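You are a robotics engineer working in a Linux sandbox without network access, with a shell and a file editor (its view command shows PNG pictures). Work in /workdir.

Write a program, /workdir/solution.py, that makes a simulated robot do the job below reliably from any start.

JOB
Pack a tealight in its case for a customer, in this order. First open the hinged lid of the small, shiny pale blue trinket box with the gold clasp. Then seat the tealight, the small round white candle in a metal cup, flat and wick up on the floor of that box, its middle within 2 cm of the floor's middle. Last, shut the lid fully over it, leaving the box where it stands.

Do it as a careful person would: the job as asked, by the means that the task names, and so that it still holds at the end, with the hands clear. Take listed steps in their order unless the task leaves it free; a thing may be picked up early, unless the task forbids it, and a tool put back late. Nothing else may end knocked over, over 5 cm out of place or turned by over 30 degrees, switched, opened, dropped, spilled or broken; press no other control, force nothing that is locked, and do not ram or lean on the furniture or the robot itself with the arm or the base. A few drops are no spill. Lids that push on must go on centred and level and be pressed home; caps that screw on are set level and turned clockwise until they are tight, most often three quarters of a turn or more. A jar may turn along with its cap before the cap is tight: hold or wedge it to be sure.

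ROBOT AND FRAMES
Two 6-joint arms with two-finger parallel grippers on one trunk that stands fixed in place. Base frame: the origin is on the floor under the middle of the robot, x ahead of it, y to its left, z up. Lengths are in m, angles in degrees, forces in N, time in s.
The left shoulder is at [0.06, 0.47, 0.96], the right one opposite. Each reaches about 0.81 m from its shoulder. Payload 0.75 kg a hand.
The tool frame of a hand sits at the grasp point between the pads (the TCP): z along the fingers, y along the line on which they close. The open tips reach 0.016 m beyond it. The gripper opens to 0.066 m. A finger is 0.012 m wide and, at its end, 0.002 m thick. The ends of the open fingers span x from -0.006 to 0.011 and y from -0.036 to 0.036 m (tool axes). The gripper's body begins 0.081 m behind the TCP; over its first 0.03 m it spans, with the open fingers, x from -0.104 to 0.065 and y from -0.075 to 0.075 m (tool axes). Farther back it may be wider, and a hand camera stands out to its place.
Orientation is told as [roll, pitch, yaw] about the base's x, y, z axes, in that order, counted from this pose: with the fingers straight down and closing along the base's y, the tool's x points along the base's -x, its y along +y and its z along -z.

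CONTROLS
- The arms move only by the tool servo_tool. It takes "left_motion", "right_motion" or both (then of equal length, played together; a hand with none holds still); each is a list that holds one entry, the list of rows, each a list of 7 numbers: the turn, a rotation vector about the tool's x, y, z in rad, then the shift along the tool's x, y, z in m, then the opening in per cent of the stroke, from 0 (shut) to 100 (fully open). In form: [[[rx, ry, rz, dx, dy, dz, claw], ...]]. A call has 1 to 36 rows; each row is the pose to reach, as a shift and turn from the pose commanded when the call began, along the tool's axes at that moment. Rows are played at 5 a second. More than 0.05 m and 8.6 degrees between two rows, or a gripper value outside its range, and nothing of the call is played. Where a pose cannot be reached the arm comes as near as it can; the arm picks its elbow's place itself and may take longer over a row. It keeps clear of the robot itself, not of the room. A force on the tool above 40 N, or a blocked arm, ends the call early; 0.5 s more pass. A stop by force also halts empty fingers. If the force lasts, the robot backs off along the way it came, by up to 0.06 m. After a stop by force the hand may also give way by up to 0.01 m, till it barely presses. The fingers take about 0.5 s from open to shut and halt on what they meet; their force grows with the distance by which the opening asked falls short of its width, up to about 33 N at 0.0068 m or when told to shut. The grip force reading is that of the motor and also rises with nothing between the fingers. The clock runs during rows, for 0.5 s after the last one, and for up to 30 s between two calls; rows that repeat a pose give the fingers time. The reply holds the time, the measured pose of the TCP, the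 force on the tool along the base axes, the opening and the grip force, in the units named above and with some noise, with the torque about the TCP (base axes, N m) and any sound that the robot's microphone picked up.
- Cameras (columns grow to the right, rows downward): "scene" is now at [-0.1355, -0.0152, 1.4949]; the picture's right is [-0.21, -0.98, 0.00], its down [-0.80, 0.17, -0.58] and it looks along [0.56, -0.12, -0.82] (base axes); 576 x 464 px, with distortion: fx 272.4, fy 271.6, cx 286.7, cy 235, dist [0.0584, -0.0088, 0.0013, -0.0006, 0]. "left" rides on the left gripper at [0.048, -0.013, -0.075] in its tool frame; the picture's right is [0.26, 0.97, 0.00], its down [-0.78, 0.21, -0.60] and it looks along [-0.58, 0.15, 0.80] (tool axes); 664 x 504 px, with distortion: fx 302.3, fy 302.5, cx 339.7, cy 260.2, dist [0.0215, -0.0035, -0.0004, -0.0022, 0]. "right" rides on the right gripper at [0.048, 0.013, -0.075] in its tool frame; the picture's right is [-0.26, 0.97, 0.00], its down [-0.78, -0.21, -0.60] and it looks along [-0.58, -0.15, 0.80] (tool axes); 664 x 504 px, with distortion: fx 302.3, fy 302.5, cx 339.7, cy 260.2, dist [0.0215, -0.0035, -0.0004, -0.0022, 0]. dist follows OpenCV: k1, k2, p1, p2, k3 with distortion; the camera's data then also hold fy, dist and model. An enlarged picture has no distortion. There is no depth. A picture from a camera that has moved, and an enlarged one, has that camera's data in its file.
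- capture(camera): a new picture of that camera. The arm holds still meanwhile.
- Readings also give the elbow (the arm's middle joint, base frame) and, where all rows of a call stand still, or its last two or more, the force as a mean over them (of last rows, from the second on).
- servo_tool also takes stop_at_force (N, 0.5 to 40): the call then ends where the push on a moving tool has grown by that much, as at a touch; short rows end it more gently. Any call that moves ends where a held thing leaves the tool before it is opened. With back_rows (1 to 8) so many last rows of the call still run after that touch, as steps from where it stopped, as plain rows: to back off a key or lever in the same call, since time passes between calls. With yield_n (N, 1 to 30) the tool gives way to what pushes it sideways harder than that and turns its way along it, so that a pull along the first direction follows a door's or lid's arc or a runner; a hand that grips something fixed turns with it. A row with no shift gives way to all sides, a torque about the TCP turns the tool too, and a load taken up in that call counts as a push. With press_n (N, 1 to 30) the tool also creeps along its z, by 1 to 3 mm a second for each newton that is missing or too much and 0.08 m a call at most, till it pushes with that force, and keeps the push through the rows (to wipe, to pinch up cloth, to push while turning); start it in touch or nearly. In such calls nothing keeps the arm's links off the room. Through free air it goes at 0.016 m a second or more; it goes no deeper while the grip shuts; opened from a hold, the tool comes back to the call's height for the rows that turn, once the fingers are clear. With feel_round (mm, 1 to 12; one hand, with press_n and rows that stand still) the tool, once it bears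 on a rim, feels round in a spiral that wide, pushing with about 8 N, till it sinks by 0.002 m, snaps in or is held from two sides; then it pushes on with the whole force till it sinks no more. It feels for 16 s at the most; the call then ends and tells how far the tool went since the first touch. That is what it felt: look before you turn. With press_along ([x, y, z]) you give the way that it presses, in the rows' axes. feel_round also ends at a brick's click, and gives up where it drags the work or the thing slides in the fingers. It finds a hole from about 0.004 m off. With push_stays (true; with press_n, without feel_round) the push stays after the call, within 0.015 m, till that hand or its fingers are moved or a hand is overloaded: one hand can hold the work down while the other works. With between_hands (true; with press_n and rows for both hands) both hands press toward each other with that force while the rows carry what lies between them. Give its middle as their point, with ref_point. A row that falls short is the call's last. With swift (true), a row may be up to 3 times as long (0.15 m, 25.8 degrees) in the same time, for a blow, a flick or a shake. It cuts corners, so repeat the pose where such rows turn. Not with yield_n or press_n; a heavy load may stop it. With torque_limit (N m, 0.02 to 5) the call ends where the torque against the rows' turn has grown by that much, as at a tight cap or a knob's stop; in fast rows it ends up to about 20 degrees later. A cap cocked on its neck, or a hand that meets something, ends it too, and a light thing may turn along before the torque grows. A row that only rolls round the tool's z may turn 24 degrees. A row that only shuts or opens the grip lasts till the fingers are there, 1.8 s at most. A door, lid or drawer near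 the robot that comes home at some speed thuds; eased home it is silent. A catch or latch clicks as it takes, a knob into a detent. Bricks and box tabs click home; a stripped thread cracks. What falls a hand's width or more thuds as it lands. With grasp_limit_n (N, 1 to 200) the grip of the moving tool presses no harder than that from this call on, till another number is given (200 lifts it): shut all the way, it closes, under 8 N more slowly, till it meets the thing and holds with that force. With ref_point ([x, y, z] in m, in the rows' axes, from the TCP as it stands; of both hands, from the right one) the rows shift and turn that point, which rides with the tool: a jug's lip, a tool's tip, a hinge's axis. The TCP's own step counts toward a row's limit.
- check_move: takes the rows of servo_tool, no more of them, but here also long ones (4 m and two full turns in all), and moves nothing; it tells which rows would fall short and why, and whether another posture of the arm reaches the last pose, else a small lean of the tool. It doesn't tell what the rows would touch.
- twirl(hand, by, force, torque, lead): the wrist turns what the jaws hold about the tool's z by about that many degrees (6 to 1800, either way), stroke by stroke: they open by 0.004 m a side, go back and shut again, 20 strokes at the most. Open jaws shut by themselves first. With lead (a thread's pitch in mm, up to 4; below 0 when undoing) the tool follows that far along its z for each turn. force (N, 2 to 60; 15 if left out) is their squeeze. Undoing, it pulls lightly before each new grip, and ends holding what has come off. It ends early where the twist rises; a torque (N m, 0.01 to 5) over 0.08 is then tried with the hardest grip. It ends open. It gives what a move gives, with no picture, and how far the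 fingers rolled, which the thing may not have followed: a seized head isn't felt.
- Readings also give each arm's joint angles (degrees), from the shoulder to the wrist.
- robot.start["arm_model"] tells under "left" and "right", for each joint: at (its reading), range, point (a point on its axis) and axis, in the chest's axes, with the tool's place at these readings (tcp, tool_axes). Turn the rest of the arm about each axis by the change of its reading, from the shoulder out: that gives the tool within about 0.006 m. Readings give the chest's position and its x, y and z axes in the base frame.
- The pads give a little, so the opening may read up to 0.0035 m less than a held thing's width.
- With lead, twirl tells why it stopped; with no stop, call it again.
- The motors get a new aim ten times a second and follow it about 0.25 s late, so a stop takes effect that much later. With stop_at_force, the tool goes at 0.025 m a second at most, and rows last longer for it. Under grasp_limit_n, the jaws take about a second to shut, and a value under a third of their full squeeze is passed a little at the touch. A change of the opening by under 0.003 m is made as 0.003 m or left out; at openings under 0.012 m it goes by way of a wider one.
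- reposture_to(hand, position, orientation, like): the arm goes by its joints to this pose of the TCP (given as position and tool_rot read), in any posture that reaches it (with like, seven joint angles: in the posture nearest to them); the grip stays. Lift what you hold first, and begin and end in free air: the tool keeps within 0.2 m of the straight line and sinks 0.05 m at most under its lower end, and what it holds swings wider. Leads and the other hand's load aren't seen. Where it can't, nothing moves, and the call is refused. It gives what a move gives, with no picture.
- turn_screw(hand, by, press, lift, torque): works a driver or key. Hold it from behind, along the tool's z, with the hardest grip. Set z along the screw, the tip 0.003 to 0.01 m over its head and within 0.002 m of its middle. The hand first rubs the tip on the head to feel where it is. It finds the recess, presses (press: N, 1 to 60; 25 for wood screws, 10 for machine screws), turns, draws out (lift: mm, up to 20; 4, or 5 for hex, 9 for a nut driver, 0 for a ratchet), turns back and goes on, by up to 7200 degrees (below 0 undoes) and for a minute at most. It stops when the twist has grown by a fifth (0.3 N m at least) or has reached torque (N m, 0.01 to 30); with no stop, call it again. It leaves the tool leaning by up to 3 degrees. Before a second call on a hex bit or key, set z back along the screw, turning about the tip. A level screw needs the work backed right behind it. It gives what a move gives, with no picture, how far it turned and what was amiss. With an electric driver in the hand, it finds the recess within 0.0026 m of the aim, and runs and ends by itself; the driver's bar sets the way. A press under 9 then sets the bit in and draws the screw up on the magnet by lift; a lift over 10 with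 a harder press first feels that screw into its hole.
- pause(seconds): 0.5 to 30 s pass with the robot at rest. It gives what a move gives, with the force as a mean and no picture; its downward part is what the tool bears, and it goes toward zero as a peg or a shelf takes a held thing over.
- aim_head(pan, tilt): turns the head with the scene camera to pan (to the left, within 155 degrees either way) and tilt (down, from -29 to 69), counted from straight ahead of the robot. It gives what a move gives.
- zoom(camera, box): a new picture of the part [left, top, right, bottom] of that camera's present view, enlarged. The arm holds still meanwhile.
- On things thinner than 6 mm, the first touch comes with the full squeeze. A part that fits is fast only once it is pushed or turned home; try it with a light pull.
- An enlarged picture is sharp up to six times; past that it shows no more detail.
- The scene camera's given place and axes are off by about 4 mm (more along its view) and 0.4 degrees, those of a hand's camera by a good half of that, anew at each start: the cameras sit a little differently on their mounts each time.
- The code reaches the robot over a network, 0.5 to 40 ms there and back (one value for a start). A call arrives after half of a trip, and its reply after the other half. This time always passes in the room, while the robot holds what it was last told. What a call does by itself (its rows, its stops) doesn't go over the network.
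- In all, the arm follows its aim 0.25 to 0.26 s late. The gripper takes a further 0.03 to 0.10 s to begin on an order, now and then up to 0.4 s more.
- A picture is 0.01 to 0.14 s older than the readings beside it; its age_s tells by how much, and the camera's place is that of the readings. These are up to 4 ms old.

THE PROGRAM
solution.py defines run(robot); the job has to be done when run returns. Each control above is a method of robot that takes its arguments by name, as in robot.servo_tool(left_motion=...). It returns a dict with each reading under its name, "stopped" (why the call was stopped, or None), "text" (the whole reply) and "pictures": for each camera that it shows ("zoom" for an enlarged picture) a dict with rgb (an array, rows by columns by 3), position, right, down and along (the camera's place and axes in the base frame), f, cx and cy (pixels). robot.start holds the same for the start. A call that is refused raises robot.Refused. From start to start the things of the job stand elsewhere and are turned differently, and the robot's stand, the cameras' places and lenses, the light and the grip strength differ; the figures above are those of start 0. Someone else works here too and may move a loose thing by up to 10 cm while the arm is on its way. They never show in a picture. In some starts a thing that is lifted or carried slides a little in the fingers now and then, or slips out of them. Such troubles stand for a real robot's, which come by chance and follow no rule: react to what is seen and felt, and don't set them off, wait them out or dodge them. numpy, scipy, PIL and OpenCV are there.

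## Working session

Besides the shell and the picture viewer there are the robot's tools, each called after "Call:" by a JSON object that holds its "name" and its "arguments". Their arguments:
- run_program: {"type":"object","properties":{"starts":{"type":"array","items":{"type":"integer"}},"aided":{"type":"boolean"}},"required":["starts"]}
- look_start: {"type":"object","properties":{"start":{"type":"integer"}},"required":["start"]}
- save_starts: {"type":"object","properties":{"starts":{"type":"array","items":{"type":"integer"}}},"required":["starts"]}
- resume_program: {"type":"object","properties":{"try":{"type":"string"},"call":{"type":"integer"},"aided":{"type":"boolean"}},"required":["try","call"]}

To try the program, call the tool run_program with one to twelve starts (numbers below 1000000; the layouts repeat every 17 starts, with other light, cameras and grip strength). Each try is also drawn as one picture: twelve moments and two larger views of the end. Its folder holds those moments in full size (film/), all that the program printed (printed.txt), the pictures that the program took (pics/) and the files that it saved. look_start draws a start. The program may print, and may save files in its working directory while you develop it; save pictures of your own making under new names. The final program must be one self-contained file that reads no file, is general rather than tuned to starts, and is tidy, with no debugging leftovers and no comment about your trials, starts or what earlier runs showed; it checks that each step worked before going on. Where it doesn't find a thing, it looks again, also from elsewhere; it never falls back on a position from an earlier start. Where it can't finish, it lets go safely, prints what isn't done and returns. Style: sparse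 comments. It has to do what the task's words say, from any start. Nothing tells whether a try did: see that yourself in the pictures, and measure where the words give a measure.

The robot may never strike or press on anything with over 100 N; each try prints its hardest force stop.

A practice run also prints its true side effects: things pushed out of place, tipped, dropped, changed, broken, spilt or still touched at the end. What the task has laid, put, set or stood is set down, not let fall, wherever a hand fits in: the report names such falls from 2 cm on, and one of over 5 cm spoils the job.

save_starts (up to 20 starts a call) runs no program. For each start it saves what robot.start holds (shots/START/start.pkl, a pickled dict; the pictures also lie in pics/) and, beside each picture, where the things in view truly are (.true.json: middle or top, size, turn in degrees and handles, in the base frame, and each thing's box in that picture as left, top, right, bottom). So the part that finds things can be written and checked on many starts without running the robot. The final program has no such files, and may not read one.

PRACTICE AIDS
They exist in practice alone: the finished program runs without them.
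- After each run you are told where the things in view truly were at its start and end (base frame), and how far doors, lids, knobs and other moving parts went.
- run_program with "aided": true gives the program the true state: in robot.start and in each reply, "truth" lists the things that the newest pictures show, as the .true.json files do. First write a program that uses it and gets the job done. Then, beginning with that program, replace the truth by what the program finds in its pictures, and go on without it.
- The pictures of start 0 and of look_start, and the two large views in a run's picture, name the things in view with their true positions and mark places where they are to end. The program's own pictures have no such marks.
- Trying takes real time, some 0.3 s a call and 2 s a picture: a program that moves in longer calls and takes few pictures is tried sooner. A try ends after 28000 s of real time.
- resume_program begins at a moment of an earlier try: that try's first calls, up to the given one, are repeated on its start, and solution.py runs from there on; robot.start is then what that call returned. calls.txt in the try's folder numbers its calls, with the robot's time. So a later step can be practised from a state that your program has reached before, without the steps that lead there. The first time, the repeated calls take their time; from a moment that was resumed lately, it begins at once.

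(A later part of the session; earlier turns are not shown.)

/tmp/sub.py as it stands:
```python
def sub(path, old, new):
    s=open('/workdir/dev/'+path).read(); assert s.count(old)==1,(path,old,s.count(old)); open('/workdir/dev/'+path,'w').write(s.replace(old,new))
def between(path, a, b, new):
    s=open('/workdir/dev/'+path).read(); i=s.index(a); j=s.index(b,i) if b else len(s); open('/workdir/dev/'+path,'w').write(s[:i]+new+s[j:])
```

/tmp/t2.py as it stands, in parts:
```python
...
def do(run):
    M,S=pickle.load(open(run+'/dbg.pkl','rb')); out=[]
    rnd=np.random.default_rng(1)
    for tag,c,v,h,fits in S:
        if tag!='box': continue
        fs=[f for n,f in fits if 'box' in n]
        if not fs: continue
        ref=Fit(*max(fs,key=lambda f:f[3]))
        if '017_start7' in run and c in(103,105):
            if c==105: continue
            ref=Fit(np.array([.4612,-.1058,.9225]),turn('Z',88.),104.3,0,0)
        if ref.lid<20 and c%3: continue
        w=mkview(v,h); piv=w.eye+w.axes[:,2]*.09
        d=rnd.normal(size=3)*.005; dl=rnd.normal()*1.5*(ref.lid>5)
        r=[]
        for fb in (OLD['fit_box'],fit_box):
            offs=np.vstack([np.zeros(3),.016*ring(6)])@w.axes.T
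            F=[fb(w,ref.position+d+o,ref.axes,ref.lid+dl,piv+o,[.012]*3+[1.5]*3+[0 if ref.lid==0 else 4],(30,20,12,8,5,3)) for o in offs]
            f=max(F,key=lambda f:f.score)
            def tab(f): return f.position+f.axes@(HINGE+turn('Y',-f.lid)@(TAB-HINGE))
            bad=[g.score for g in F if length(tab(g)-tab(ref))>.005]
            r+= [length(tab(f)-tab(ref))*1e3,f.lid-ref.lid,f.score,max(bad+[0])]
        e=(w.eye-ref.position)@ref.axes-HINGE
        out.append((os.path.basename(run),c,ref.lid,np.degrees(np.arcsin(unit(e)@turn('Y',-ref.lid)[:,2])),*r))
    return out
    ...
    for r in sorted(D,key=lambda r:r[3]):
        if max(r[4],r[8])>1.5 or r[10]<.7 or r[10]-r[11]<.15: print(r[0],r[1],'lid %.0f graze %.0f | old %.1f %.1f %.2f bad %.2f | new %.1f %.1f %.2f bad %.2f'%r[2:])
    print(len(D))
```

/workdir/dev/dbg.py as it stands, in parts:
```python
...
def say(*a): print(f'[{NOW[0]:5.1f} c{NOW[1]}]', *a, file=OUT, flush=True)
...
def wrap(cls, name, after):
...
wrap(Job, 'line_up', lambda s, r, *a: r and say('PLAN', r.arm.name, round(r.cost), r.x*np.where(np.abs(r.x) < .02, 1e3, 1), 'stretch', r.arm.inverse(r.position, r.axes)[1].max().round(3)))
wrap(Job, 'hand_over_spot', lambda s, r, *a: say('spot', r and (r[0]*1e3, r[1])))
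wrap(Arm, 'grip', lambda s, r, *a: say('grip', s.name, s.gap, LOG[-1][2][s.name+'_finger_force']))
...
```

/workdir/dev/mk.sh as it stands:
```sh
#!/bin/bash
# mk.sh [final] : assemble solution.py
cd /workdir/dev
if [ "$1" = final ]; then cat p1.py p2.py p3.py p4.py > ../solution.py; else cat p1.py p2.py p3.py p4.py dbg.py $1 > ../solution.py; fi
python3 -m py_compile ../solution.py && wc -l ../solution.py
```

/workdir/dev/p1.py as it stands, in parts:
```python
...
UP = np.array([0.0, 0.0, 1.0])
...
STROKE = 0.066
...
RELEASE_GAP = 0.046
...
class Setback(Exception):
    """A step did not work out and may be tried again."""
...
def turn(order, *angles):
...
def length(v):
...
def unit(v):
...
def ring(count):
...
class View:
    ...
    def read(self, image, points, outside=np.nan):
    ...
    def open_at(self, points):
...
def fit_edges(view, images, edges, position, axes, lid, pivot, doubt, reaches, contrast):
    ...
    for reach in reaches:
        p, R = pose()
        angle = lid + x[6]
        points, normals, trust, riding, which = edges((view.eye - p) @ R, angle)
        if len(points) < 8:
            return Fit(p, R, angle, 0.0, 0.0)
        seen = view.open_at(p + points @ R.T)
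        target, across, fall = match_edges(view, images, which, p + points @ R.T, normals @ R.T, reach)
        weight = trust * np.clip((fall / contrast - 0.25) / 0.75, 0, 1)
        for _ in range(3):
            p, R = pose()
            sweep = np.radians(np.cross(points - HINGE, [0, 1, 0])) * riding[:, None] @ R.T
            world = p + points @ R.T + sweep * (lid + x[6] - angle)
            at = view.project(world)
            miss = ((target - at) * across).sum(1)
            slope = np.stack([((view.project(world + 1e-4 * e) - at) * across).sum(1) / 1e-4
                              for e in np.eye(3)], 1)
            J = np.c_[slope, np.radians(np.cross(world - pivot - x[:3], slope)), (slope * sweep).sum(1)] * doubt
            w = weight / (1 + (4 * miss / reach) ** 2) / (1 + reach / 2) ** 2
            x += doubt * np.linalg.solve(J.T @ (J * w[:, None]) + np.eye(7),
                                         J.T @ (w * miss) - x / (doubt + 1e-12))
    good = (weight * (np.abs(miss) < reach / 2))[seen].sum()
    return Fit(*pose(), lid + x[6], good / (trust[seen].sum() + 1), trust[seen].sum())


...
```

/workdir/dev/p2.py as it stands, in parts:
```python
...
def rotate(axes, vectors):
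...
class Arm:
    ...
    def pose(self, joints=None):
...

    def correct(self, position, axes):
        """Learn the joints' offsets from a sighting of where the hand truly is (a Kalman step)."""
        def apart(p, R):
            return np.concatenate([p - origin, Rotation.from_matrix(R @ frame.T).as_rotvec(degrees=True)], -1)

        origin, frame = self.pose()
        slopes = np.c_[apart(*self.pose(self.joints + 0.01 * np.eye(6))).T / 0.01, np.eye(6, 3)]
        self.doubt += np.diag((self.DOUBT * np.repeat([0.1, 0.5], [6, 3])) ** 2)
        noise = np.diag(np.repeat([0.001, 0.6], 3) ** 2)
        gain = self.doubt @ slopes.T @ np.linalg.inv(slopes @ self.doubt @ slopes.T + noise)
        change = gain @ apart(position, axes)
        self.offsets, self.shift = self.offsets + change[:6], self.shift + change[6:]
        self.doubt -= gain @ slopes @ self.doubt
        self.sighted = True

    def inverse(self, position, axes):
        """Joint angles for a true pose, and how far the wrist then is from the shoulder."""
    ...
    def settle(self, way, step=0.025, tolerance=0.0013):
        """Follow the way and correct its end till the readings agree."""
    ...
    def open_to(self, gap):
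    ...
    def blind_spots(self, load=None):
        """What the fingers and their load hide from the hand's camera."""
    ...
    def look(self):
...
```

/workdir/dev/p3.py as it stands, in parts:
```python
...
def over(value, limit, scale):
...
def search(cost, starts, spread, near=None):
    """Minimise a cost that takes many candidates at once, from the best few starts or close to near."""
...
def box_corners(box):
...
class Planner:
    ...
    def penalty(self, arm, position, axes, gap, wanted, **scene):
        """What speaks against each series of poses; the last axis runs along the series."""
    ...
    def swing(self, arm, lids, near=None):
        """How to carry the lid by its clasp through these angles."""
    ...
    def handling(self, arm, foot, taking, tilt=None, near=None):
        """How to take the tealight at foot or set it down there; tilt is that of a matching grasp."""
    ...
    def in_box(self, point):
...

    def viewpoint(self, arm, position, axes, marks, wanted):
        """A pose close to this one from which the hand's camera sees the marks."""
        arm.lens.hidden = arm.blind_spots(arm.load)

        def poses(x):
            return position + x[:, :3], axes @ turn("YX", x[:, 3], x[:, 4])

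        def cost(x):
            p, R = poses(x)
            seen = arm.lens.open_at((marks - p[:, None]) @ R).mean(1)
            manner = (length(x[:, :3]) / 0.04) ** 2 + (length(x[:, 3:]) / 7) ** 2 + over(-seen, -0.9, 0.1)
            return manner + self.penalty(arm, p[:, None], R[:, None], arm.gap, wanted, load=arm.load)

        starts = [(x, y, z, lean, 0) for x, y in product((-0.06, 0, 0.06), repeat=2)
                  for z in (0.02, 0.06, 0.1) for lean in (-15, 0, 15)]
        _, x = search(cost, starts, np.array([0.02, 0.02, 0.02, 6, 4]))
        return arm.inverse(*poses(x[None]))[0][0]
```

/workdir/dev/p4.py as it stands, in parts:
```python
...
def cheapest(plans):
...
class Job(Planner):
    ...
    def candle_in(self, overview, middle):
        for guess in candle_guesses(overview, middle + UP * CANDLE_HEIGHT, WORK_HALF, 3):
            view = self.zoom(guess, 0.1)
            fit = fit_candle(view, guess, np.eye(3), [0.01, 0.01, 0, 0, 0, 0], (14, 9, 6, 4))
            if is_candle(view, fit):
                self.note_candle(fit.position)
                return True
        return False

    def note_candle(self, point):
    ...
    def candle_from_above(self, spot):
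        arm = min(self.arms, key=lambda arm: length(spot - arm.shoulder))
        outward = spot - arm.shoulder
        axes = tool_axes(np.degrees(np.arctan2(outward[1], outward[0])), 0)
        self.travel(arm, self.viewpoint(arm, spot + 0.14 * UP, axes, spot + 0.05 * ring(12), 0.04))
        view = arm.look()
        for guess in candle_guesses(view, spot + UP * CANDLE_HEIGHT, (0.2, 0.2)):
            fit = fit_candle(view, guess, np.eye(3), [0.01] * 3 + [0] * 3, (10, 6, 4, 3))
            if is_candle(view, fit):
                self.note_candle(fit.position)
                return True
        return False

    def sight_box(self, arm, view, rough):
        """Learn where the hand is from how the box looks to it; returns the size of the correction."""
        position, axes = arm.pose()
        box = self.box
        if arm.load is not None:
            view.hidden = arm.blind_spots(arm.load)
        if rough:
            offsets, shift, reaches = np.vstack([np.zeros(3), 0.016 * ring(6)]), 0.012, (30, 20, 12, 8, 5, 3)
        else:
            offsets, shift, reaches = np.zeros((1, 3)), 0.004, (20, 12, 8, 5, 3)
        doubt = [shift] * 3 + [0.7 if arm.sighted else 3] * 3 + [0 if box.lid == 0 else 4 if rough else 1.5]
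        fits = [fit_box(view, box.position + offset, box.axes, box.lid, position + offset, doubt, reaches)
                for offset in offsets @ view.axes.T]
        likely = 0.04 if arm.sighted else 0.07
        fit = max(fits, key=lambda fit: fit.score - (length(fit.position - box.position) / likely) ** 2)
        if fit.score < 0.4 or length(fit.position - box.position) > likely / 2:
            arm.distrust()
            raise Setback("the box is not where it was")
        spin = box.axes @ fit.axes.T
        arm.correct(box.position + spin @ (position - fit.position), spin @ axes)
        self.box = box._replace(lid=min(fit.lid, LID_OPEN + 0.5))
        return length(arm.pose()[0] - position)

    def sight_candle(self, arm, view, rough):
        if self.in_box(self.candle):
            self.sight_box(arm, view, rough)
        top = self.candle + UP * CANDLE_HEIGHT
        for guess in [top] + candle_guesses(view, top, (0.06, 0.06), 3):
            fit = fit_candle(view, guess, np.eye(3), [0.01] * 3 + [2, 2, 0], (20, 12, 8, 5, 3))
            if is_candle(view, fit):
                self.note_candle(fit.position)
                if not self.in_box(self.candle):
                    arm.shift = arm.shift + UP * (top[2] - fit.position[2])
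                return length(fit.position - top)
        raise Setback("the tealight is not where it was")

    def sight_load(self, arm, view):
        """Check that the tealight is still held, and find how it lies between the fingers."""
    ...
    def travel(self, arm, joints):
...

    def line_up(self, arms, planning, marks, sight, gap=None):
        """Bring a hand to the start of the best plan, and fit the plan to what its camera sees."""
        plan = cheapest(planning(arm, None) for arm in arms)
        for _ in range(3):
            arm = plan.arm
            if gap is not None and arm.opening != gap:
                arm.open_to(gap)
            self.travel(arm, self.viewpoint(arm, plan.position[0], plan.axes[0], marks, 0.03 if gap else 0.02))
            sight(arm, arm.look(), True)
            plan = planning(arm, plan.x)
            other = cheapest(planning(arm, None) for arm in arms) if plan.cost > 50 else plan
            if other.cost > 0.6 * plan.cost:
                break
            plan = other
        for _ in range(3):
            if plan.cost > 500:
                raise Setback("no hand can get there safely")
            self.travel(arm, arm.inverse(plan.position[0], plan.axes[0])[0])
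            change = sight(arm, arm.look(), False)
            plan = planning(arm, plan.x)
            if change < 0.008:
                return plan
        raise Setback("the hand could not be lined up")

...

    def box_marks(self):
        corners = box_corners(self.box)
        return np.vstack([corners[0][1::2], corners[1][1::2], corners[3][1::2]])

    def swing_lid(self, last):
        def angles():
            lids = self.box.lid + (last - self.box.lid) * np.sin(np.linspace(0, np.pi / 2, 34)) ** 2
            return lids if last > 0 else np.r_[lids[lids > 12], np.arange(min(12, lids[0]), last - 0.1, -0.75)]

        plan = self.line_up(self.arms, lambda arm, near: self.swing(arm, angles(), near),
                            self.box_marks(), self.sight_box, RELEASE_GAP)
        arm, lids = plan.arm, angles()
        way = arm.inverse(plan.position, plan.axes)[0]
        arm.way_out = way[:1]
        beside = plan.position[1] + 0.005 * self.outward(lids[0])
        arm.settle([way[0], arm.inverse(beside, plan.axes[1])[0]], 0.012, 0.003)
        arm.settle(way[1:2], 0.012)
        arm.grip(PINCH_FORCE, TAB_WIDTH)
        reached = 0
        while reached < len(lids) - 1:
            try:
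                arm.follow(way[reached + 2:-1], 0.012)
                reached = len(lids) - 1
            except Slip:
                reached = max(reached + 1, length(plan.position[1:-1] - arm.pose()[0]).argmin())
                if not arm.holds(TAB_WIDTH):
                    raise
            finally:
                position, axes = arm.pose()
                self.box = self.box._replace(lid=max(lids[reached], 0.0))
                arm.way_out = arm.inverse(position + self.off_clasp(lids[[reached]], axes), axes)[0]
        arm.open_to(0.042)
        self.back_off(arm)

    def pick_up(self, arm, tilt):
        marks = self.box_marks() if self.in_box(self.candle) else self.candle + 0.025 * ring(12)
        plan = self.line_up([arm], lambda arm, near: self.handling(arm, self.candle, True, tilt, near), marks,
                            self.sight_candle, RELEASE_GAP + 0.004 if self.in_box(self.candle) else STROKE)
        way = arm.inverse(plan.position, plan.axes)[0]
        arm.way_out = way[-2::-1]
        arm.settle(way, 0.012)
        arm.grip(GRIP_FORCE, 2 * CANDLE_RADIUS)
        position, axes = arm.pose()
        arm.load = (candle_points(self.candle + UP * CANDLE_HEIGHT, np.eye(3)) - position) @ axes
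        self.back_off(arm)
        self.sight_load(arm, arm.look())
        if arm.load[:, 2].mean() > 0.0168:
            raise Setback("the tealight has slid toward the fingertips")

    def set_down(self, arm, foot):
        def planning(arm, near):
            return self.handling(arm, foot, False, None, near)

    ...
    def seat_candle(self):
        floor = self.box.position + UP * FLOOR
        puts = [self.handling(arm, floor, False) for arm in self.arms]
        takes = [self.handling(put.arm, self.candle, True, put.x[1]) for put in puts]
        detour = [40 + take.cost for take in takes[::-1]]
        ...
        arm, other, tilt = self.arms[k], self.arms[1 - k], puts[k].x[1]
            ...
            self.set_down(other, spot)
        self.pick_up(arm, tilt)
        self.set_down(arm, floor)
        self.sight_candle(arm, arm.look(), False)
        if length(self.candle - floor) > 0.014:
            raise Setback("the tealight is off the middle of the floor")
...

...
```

View /tmp/m.jpg

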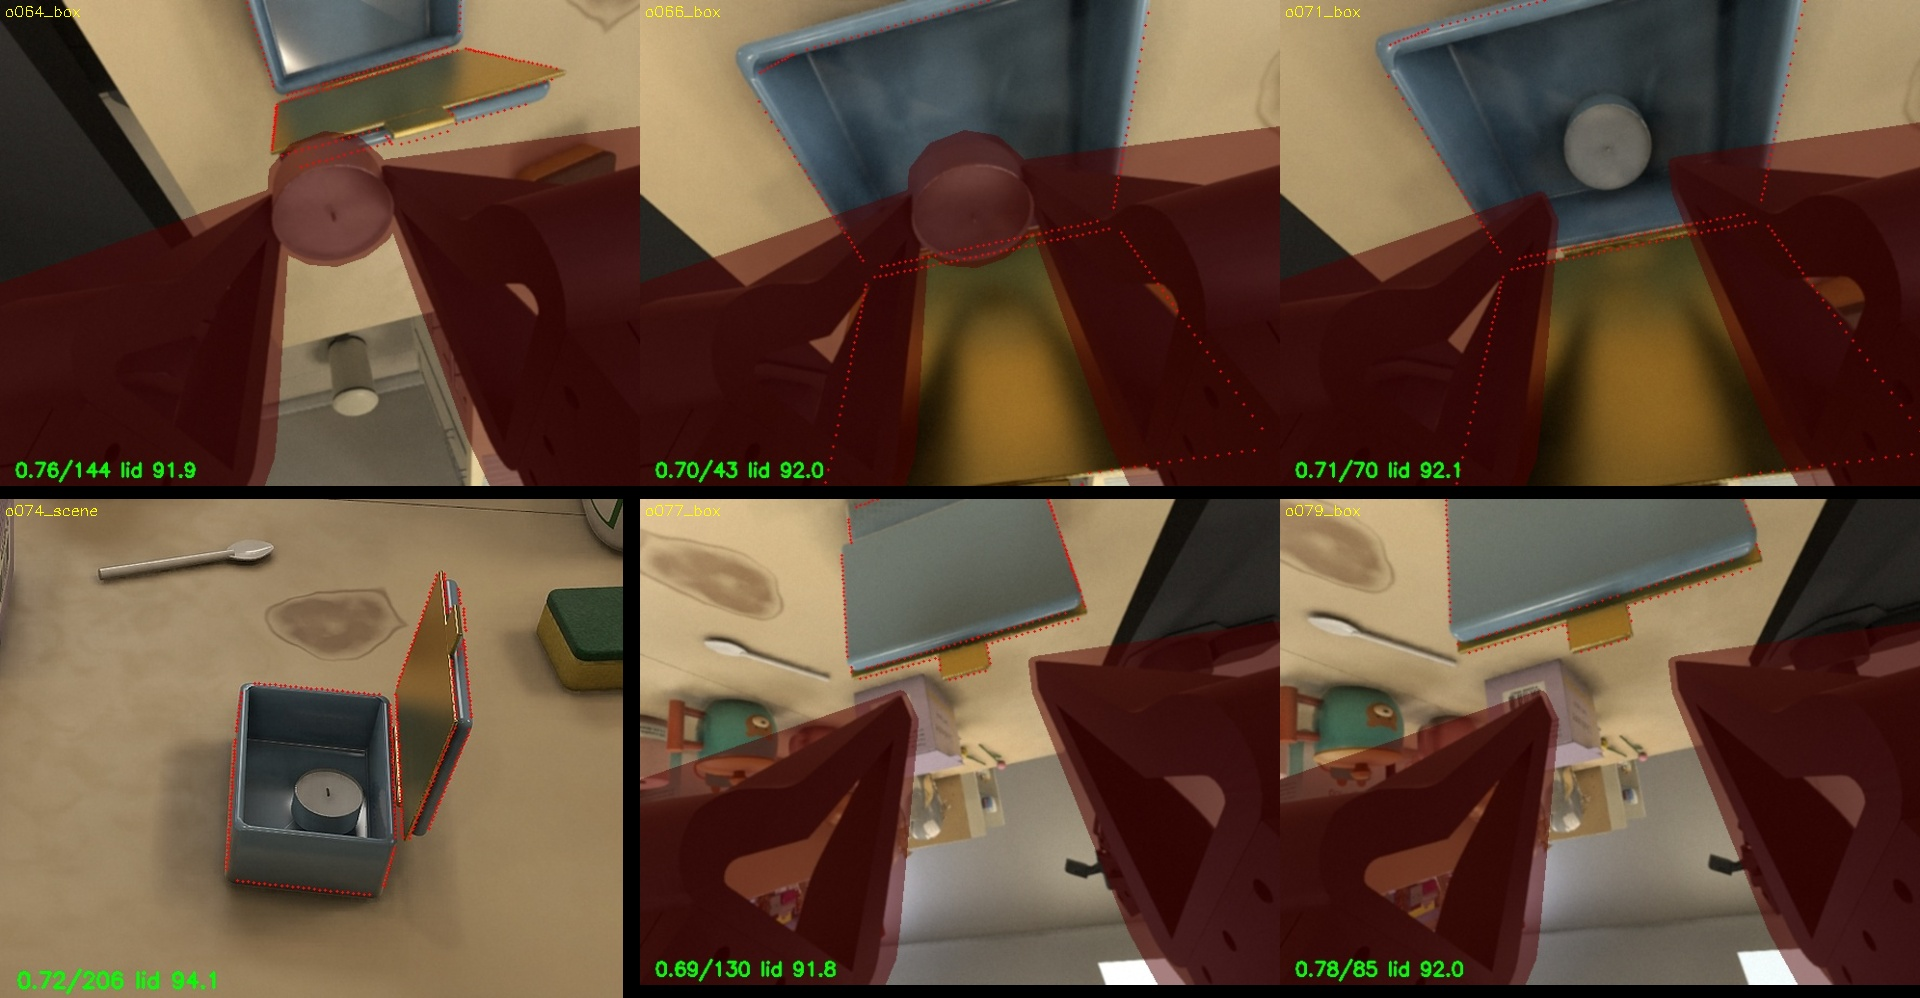

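```bash
cd /workdir/dev; python3 - <<'E'
import pickle,numpy as np,glob,re
sc=[];h1=[];h0=[]
for run in sorted(glob.glob('/workdir/runs/01[6789]*')):
    st,LOG=pickle.load(open(run+'/log.pkl','rb'))
    for l in open(run+'/dbg.txt'):
        m=re.search(r'c(\d+)\] (box_near|sight_box \d) +([\d.]+)/(\d+) lid ([-\d.]+)',l)
        if not m: continue
        o=LOG[int(m.group(1))-1][2]; T=[t for t in o.get('truth',[]) if t['name']=='blue trinket box lid']
        if not T or T[0]['now']<20 or float(m.group(3))<.5: continue
        e=min(float(m.group(5)),105)-T[0]['now']
        {'box_near':sc,'sight_box 1':h1,'sight_box 0':h0}[m.group(2)].append((round(e,1),run.split('/')[-1],int(m.group(1)),T[0]['now']))
for n,v in(('scene',sc),('rough',h1),('fine',h0)):
    e=np.array([x[0] for x in v]); print(n,len(e),e.mean().round(2),e.std().round(2),[x for x in v if abs(x[0])>1.6])
E
```

```text
scene 82 -1.15 1.4 [(-4.2, '016_start1', 22, 105.0), (-4.1, '016_start1', 51, 105.0), (-3.7, '016_start14', 40, 101.8), (-3.9, '016_start14', 65, 101.9), (-1.9, '016_start9', 23, 105.0), (-1.9, '016_start9', 50, 105.0), (-2.4, '017_start1', 27, 97.0), (-3.0, '017_start1', 67, 102.4), (-4.2, '017_start1', 105, 105.0), (-4.2, '017_start1', 139, 105.0), (-4.1, '017_start14', 25, 105.0), (-3.9, '017_start14', 63, 105.0), (-3.9, '017_start14', 99, 105.0), (-3.9, '017_start14', 133, 101.4), (-2.3, '018_start49', 26, 102.6), (-2.0, '018_start49', 35, 102.6), (-2.3, '018_start49', 62, 105.0), (-2.8, '018_start50', 24, 102.6), (-2.7, '018_start50', 55, 102.7), (-3.1, '019_start65', 25, 105.0), (-3.4, '019_start65', 52, 105.0)]
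rough 82 -0.44 2.16 [(3.2, '016_start14', 54, 101.8), (3.1, '016_start14', 68, 101.9), (6.0, '016_start8', 40, 99.0), (5.8, '016_start8', 53, 99.2), (1.8, '018_start39', 109, 99.4), (-14.0, '018_start41', 63, 102.1), (-2.9, '018_start46', 70, 105.0), (-3.0, '018_start49', 49, 102.6), (-1.9, '018_start49', 64, 105.0), (-1.8, '018_start49', 68, 105.0), (-6.6, '019_start53', 78, 101.4), (-2.7, '019_start58', 64, 94.6), (-2.5, '019_start58', 77, 94.3), (2.6, '019_start60', 40, 102.4)]
fine 101 0.04 1.55 [(3.2, '016_start14', 56, 101.8), (3.1, '016_start14', 62, 101.9), (3.1, '016_start14', 70, 101.9), (6.0, '016_start8', 42, 99.0), (5.8, '016_start8', 48, 99.2), (5.8, '016_start8', 55, 99.2), (1.9, '018_start39', 111, 99.4), (2.9, '018_start41', 65, 102.1), (2.8, '018_start41', 70, 102.1), (-1.9, '018_start46', 72, 105.0), (-3.0, '018_start49', 51, 102.6), (-5.0, '018_start49', 58, 105.0), (-2.6, '018_start49', 70, 105.0), (-2.6, '019_start58', 66, 94.6), (-2.2, '019_start58', 71, 94.3), (-2.3, '019_start58', 79, 94.3), (2.6, '019_start60', 42, 102.4)]
```

```bash
cd /workdir/dev; R=../runs; python3 mont.py /tmp/m.jpg 3 600 $R/018_start41/o063_box.jpg $R/018_start41/o065_box.jpg $R/019_start53/o078_box.jpg $R/018_start49/o049_box.jpg $R/019_start60/o040_box.jpg $R/017_start1/o105_scene.jpg
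```

```text
(no output)
```

View /tmp/m.jpg

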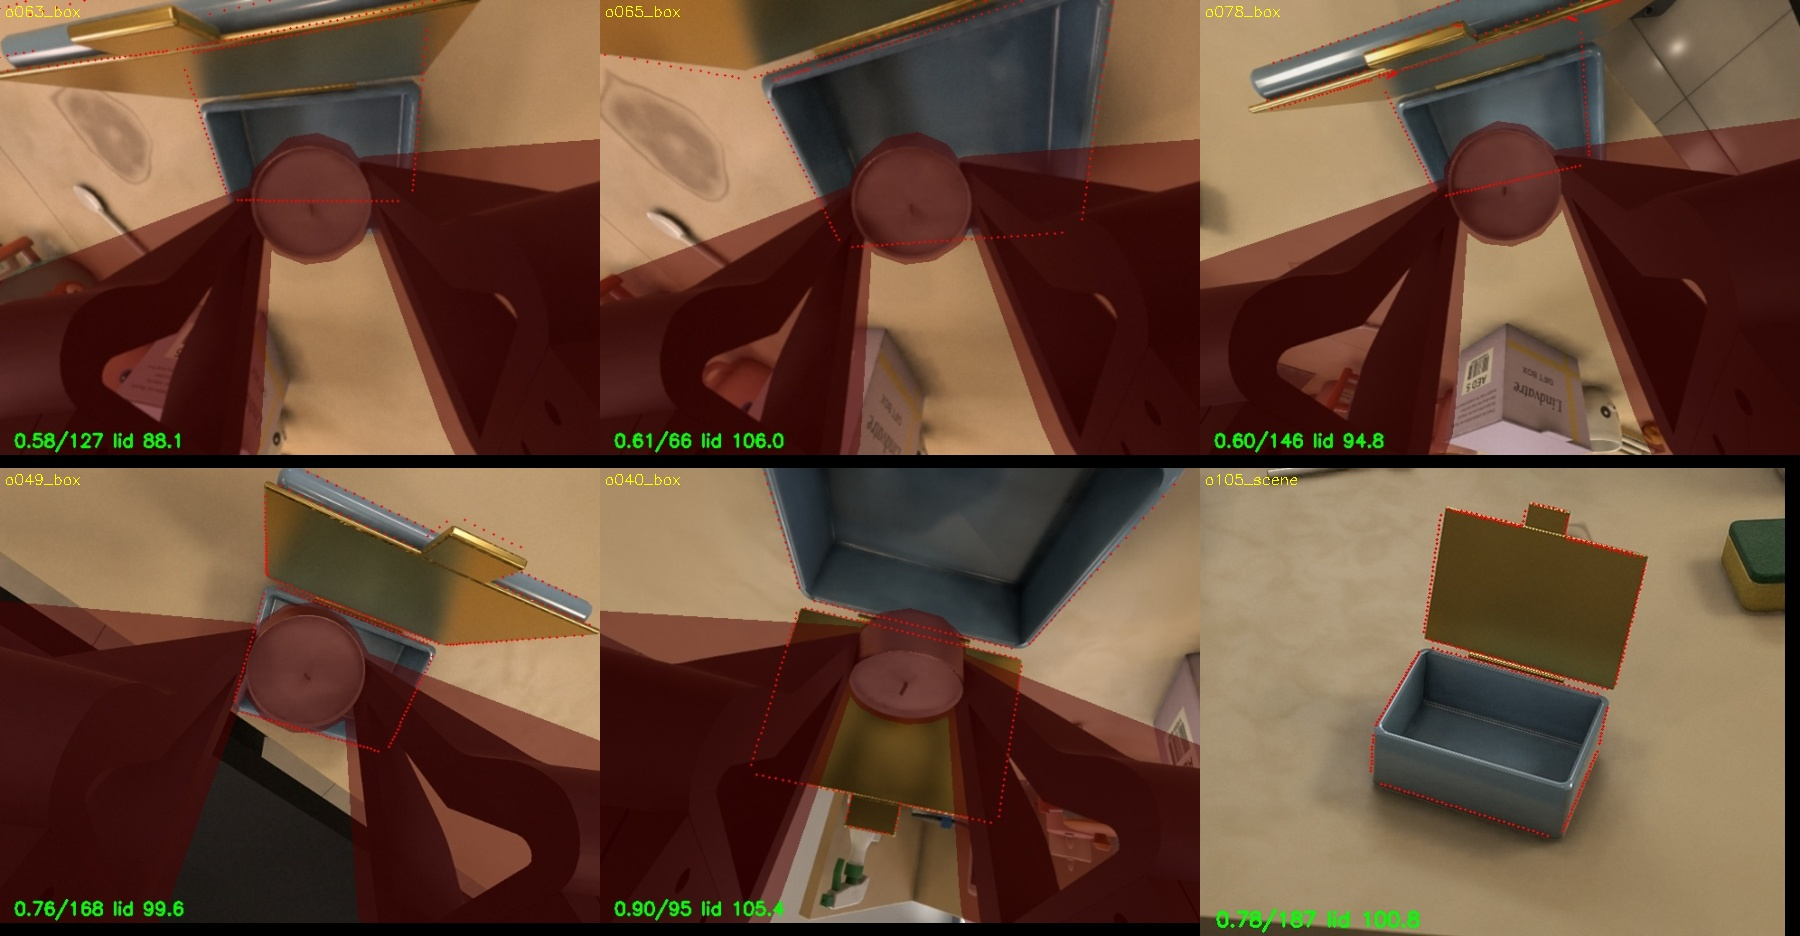

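```bash
cd /workdir/dev; cp p1.py /tmp/p1_old.py; cat > /tmp/e.py <<'E'
exec(open('/tmp/sub.py').read())
sub('p1.py','weight = trust * np.clip(','weight = seen * trust * np.clip(')
sub('p1.py','good = (weight * (np.abs(miss) < reach / 2))[seen].sum()','good = (weight * (np.abs(miss) < reach / 2)).sum()')
sub('p2.py','def correct(self, position, axes):','def correct(self, position, axes, noise):')
sub('p2.py','''        noise = np.diag(np.repeat([0.001, 0.6], 3) ** 2)
        gain = self.doubt @ slopes.T @ np.linalg.inv(slopes @ self.doubt @ slopes.T + noise)
''','''        gain = self.doubt @ slopes.T @ np.linalg.inv(slopes @ self.doubt @ slopes.T + np.diag(noise) ** 2)
''')
sub('p2.py','''        self.sighted = True
''','')
sub('p4.py','''spin @ axes)
''','''spin @ axes, [0.001] * 3 + [0.6] * 3)
        arm.sighted = True
''')
sub('p4.py','0 if box.lid == 0 else 4 if rough else 1.5','0 if box.lid == 0 else 3 if rough else 1')
between('p4.py','''                self.note_candle(fit.position)
                if not self.in_box''','        raise Setback("the tealight is not where','''                before, axes = arm.pose()
                if not self.in_box(fit.position):
                    arm.correct(before + UP * (top[2] - fit.position[2]), axes, [1, 1, 0.002, 90, 90, 90])
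                position, turned = arm.pose()
                self.note_candle(position + turned @ axes.T @ (fit.position - before))
                return length(fit.position - top)
''')
between('p4.py','    def line_up(','        for _ in range(3):\n            if plan.cost > 500','''    def survey(self, plan, gap, sight, spot=None):
        """Look at the spot, or else at the box, from near the start of the plan."""
        arm = plan.arm
        if arm.opening != gap:
            arm.open_to(gap)
        self.travel(arm, self.viewpoint(arm, plan.position[0], plan.axes[0], spot))
        sight(arm, arm.look(), True)

    def line_up(self, plan, planning, sight):
        """Bring the hand to the start of the plan, and fit the plan to what its camera sees."""
        arm = plan.arm
''')
sub('p4.py','''        for _ in range(3):
            if plan.cost > 500''','''        for _ in range(3):
            if plan.cost > 500''')
between('p4.py','    def box_marks(','    def swing_lid','')
between('p4.py','        plan = self.line_up(self.arms, lambda','        arm, lids = plan.arm','''        def planning(arm, near=None):
            return self.swing(arm, angles(), near)

        plan = cheapest(map(planning, self.arms))
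        for _ in range(3):
            self.survey(plan, RELEASE_GAP, self.sight_box)
            plan = planning(plan.arm, plan.x)
            other = cheapest(map(planning, self.arms)) if plan.cost > 50 else plan
            if other.cost >= 0.6 * plan.cost or other is plan:
                break
            plan = other
        plan = self.line_up(plan, planning, self.sight_box)
''')
between('p4.py','        marks = self.box_marks() if self.in_box','        way = arm.inverse(plan.position, plan.axes)[0]\n        arm.way_out = way[-2::-1]\n        arm.settle(way, 0.012)','''        def planning(arm, near=None):
            return self.handling(arm, self.candle, True, tilt, near)

        inside = self.in_box(self.candle)
        self.survey(planning(arm), RELEASE_GAP + 0.004 if inside else STROKE, self.sight_candle,
                    None if inside else self.candle)
        plan = self.line_up(planning(arm), planning, self.sight_candle)
''')
between('p4.py','        def planning(arm, near):\n            return self.handling(arm, foot, False','        way = arm.inverse(plan.position, plan.axes)[0]\n        arm.way_out = way[-2::-1]\n        arm.settle(way[:-1]','''        def planning(arm, near=None):
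            return self.handling(arm, foot, False, None, near)

        def sight(arm, view, rough):
            self.sight_load(arm, view)
            return self.sight_box(arm, view, rough) if self.in_box(foot) else 0.0

        plan = self.line_up(planning(arm), planning, sight)
''')
sub('p4.py','''        self.pick_up(arm, tilt)
        self.set_down(arm, floor)''','''        self.survey(puts[k], STROKE, self.sight_box)
        self.pick_up(arm, tilt)
        self.set_down(arm, floor)''')
sub('p4.py','> 0.014:','> 0.012:')
sub('p4.py','self.viewpoint(arm, spot + 0.14 * UP, axes, spot + 0.05 * ring(12), 0.04)','self.viewpoint(arm, spot + 0.14 * UP, axes, spot)')
between('p3.py','    def viewpoint(','        starts = [(x, y, z, lean, 0)','''    def viewpoint(self, arm, position, axes, spot):
        """A pose close to this one from which the hand's camera sees the spot, or else the box."""
        arm.lens.hidden = arm.blind_spots()
        body, top, _, tab = box_corners(self.box)
        marks = np.vstack([body[1::2], top[1::2], tab[1::2]]) if spot is None else spot + 0.03 * ring(12)
        lid_up = self.box.axes @ turn("Y", -self.box.lid)[:, 2]

        def poses(x):
            return position + x[:, :3], axes @ turn("YX", x[:, 3], x[:, 4])

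        def cost(x):
            p, R = poses(x)
            seen = arm.lens.open_at((marks - p[:, None]) @ R).mean(1)
            manner = (length(x[:, :3]) / 0.04) ** 2 + (length(x[:, 3:]) / 7) ** 2 + over(-seen, -0.95, 0.08)
            if spot is None:
                rise = unit(p + R @ arm.lens.eye - top.mean(0)) @ lid_up
                manner += over(-np.abs(rise), -0.45, 0.12)
            return manner + self.penalty(arm, p[:, None], R[:, None], arm.gap, 0.03)

''')
sub('dbg.py',"wrap(Job, 'hand_over_spot'","wrap(Job, 'survey', lambda s, r, p, *a: say('survey', p.arm.name, round(p.cost)))\nwrap(Job, 'hand_over_spot'")
E
python3 /tmp/e.py; bash mk.sh; sed -n '/def survey/,/def hand_over_spot/p' p4.py; grep -n "rotate(" p*.py
```

```text
1239 ../solution.py
    def survey(self, plan, gap, sight, spot=None):
        """Look at the spot, or else at the box, from near the start of the plan."""
        arm = plan.arm
        if arm.opening != gap:
            arm.open_to(gap)
        self.travel(arm, self.viewpoint(arm, plan.position[0], plan.axes[0], spot))
        sight(arm, arm.look(), True)

    def line_up(self, plan, planning, sight):
        """Bring the hand to the start of the plan, and fit the plan to what its camera sees."""
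        arm = plan.arm
        for _ in range(3):
            if plan.cost > 500:
                raise Setback("no hand can get there safely")
            self.travel(arm, arm.inverse(plan.position[0], plan.axes[0])[0])
            change = sight(arm, arm.look(), False)
            plan = planning(arm, plan.x)
            if change < 0.008:
                return plan
        raise Setback("the hand could not be lined up")

    def back_off(self, arm):
        if arm.way_out is not None:
            way, arm.way_out = arm.way_out, None
            arm.settle(way, 0.015, 0.01)

    def swing_lid(self, last):
        def angles():
            lids = self.box.lid + (last - self.box.lid) * np.sin(np.linspace(0, np.pi / 2, 34)) ** 2
            return lids if last > 0 else np.r_[lids[lids > 12], np.arange(min(12, lids[0]), last - 0.1, -0.75)]

        def planning(arm, near=None):
            return self.swing(arm, angles(), near)

        plan = cheapest(map(planning, self.arms))
        for _ in range(3):
            self.survey(plan, RELEASE_GAP, self.sight_box)
            plan = planning(plan.arm, plan.x)
            other = cheapest(map(planning, self.arms)) if plan.cost > 50 else plan
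            if other.cost >= 0.6 * plan.cost or other is plan:
                break
            plan = other
        plan = self.line_up(plan, planning, self.sight_box)
        arm, lids = plan.arm, angles()
        way = arm.inverse(plan.position, plan.axes)[0]
        arm.way_out = way[:1]
        beside = plan.position[1] + 0.005 * self.outward(lids[0])
        arm.settle([way[0], arm.inverse(beside, plan.axes[1])[0]], 0.012, 0.003)
        arm.settle(way[1:2], 0.012)
        arm.grip(PINCH_FORCE, TAB_WIDTH)
        reached = 0
        while reached < len(lids) - 1:
            try:
                arm.follow(way[reached + 2:-1], 0.012)
                reached = len(lids) - 1
            except Slip:
                reached = max(reached + 1, length(plan.position[1:-1] - arm.pose()[0]).argmin())
                if not arm.holds(TAB_WIDTH):
                    raise
            finally:
                position, axes = arm.pose()
                self.box = self.box._replace(lid=max(lids[reached], 0.0))
                arm.way_out = arm.inverse(position + self.off_clasp(lids[[reached]], axes), axes)[0]
        arm.open_to(0.042)
        self.back_off(arm)

    def pick_up(self, arm, tilt):
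        def planning(arm, near=None):
            return self.handling(arm, self.candle, True, tilt, near)

        inside = self.in_box(self.candle)
        self.survey(planning(arm), RELEASE_GAP + 0.004 if inside else STROKE, self.sight_candle,
                    None if inside else self.candle)
        plan = self.line_up(planning(arm), planning, self.sight_candle)
        way = arm.inverse(plan.position, plan.axes)[0]
        arm.way_out = way[-2::-1]
        arm.settle(way, 0.012)
        arm.grip(GRIP_FORCE, 2 * CANDLE_RADIUS)
        position, axes = arm.pose()
        arm.load = (candle_points(self.candle + UP * CANDLE_HEIGHT, np.eye(3)) - position) @ axes
        self.back_off(arm)
        self.sight_load(arm, arm.look())
        if arm.load[:, 2].mean() > 0.0168:
            raise Setback("the tealight has slid toward the fingertips")

    def set_down(self, arm, foot):
        def planning(arm, near=None):
            return self.handling(arm, foot, False, None, near)

        def sight(arm, view, rough):
            self.sight_load(arm, view)
            return self.sight_box(arm, view, rough) if self.in_box(foot) else 0.0

        plan = self.line_up(planning(arm), planning, sight)
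        way = arm.inverse(plan.position, plan.axes)[0]
        arm.way_out = way[-2::-1]
        arm.settle(way[:-1], 0.012, 0.002)
        for height in np.arange(-0.002 if self.in_box(foot) else 0.008, -0.015, -0.003):
            arm.follow(arm.inverse(plan.position[-1:] + height * UP, plan.axes[-1:])[0], 0.005)
            if arm.pose()[0][2] > plan.position[-1, 2] + height + 0.0025:
                break
        arm.open_to(RELEASE_GAP)
        self.candle, arm.load = foot, None
        self.back_off(arm)

    def hand_over_spot(self, giver, taker, tilt):
p2.py:5:def rotate(axes, vectors):
```

```bash
cd /workdir/dev; cat > /tmp/e.py <<'E'
exec(open('/tmp/sub.py').read())
between('p2.py','def rotate(','def transposed','')
between('p4.py','        for _ in range(3):\n            self.survey(plan, RELEASE_GAP','        arm, lids = plan.arm','''        self.survey(plan, RELEASE_GAP, self.sight_box)
        if planning(plan.arm, plan.x).cost > 50:
            plan = cheapest(map(planning, self.arms))
            self.survey(plan, RELEASE_GAP, self.sight_box)
        plan = self.line_up(planning(plan.arm, plan.x), planning, self.sight_box)
''')
between('p4.py','        arm = plan.arm\n        for _ in range(3):\n            if plan.cost > 500','    def back_off','''        arm, change = plan.arm, np.inf
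        for _ in range(4):
            if plan.cost > 500:
                raise Setback("no hand can get there safely")
            if change < 0.008:
                return plan
            self.travel(arm, arm.inverse(plan.position[0], plan.axes[0])[0])
            change = sight(arm, arm.look(), False)
            plan = planning(arm, plan.x)
        raise Setback("the hand could not be lined up")

''')
E
python3 /tmp/e.py; bash mk.sh; sed -i "s/01\[67\]\*/01[6789]*/; s/if max(r\[4\],r\[8\])>1.5 or r\[10\]<.7 or r\[10\]-r\[11\]<.15/if max(r[4],r[8])>3/; s/ref.lid<20 and c%3/c%2/" /tmp/t2.py;  time OMP_NUM_THREADS=1 python3 /tmp/t2.py
```

```text
1232 ../solution.py
019_start60 42 lid 105 graze -74 | old 4.8 0.6 0.91 bad 0.36 | new 4.8 0.6 0.91 bad 0.36
016_start14 56 lid 105 graze -70 | old 4.9 0.5 0.89 bad 0.89 | new 4.9 0.5 0.89 bad 0.89
016_start1 56 lid 105 graze -48 | old 0.4 0.8 0.77 bad 0.54 | new 3.7 0.9 0.55 bad 0.54
019_start58 66 lid 92 graze -46 | old 7.2 0.9 0.92 bad 0.92 | new 7.7 0.9 0.96 bad 0.96
018_start49 58 lid 100 graze -19 | old 3.5 3.1 0.84 bad 0.56 | new 3.5 3.1 0.84 bad 0.55
019_start53 78 lid 95 graze -0 | old 4.8 -0.1 0.67 bad 0.57 | new 18.7 -1.8 0.57 bad 0.57
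190
real	0m35.668s
user	1m8.709s
sys	0m1.099s
```

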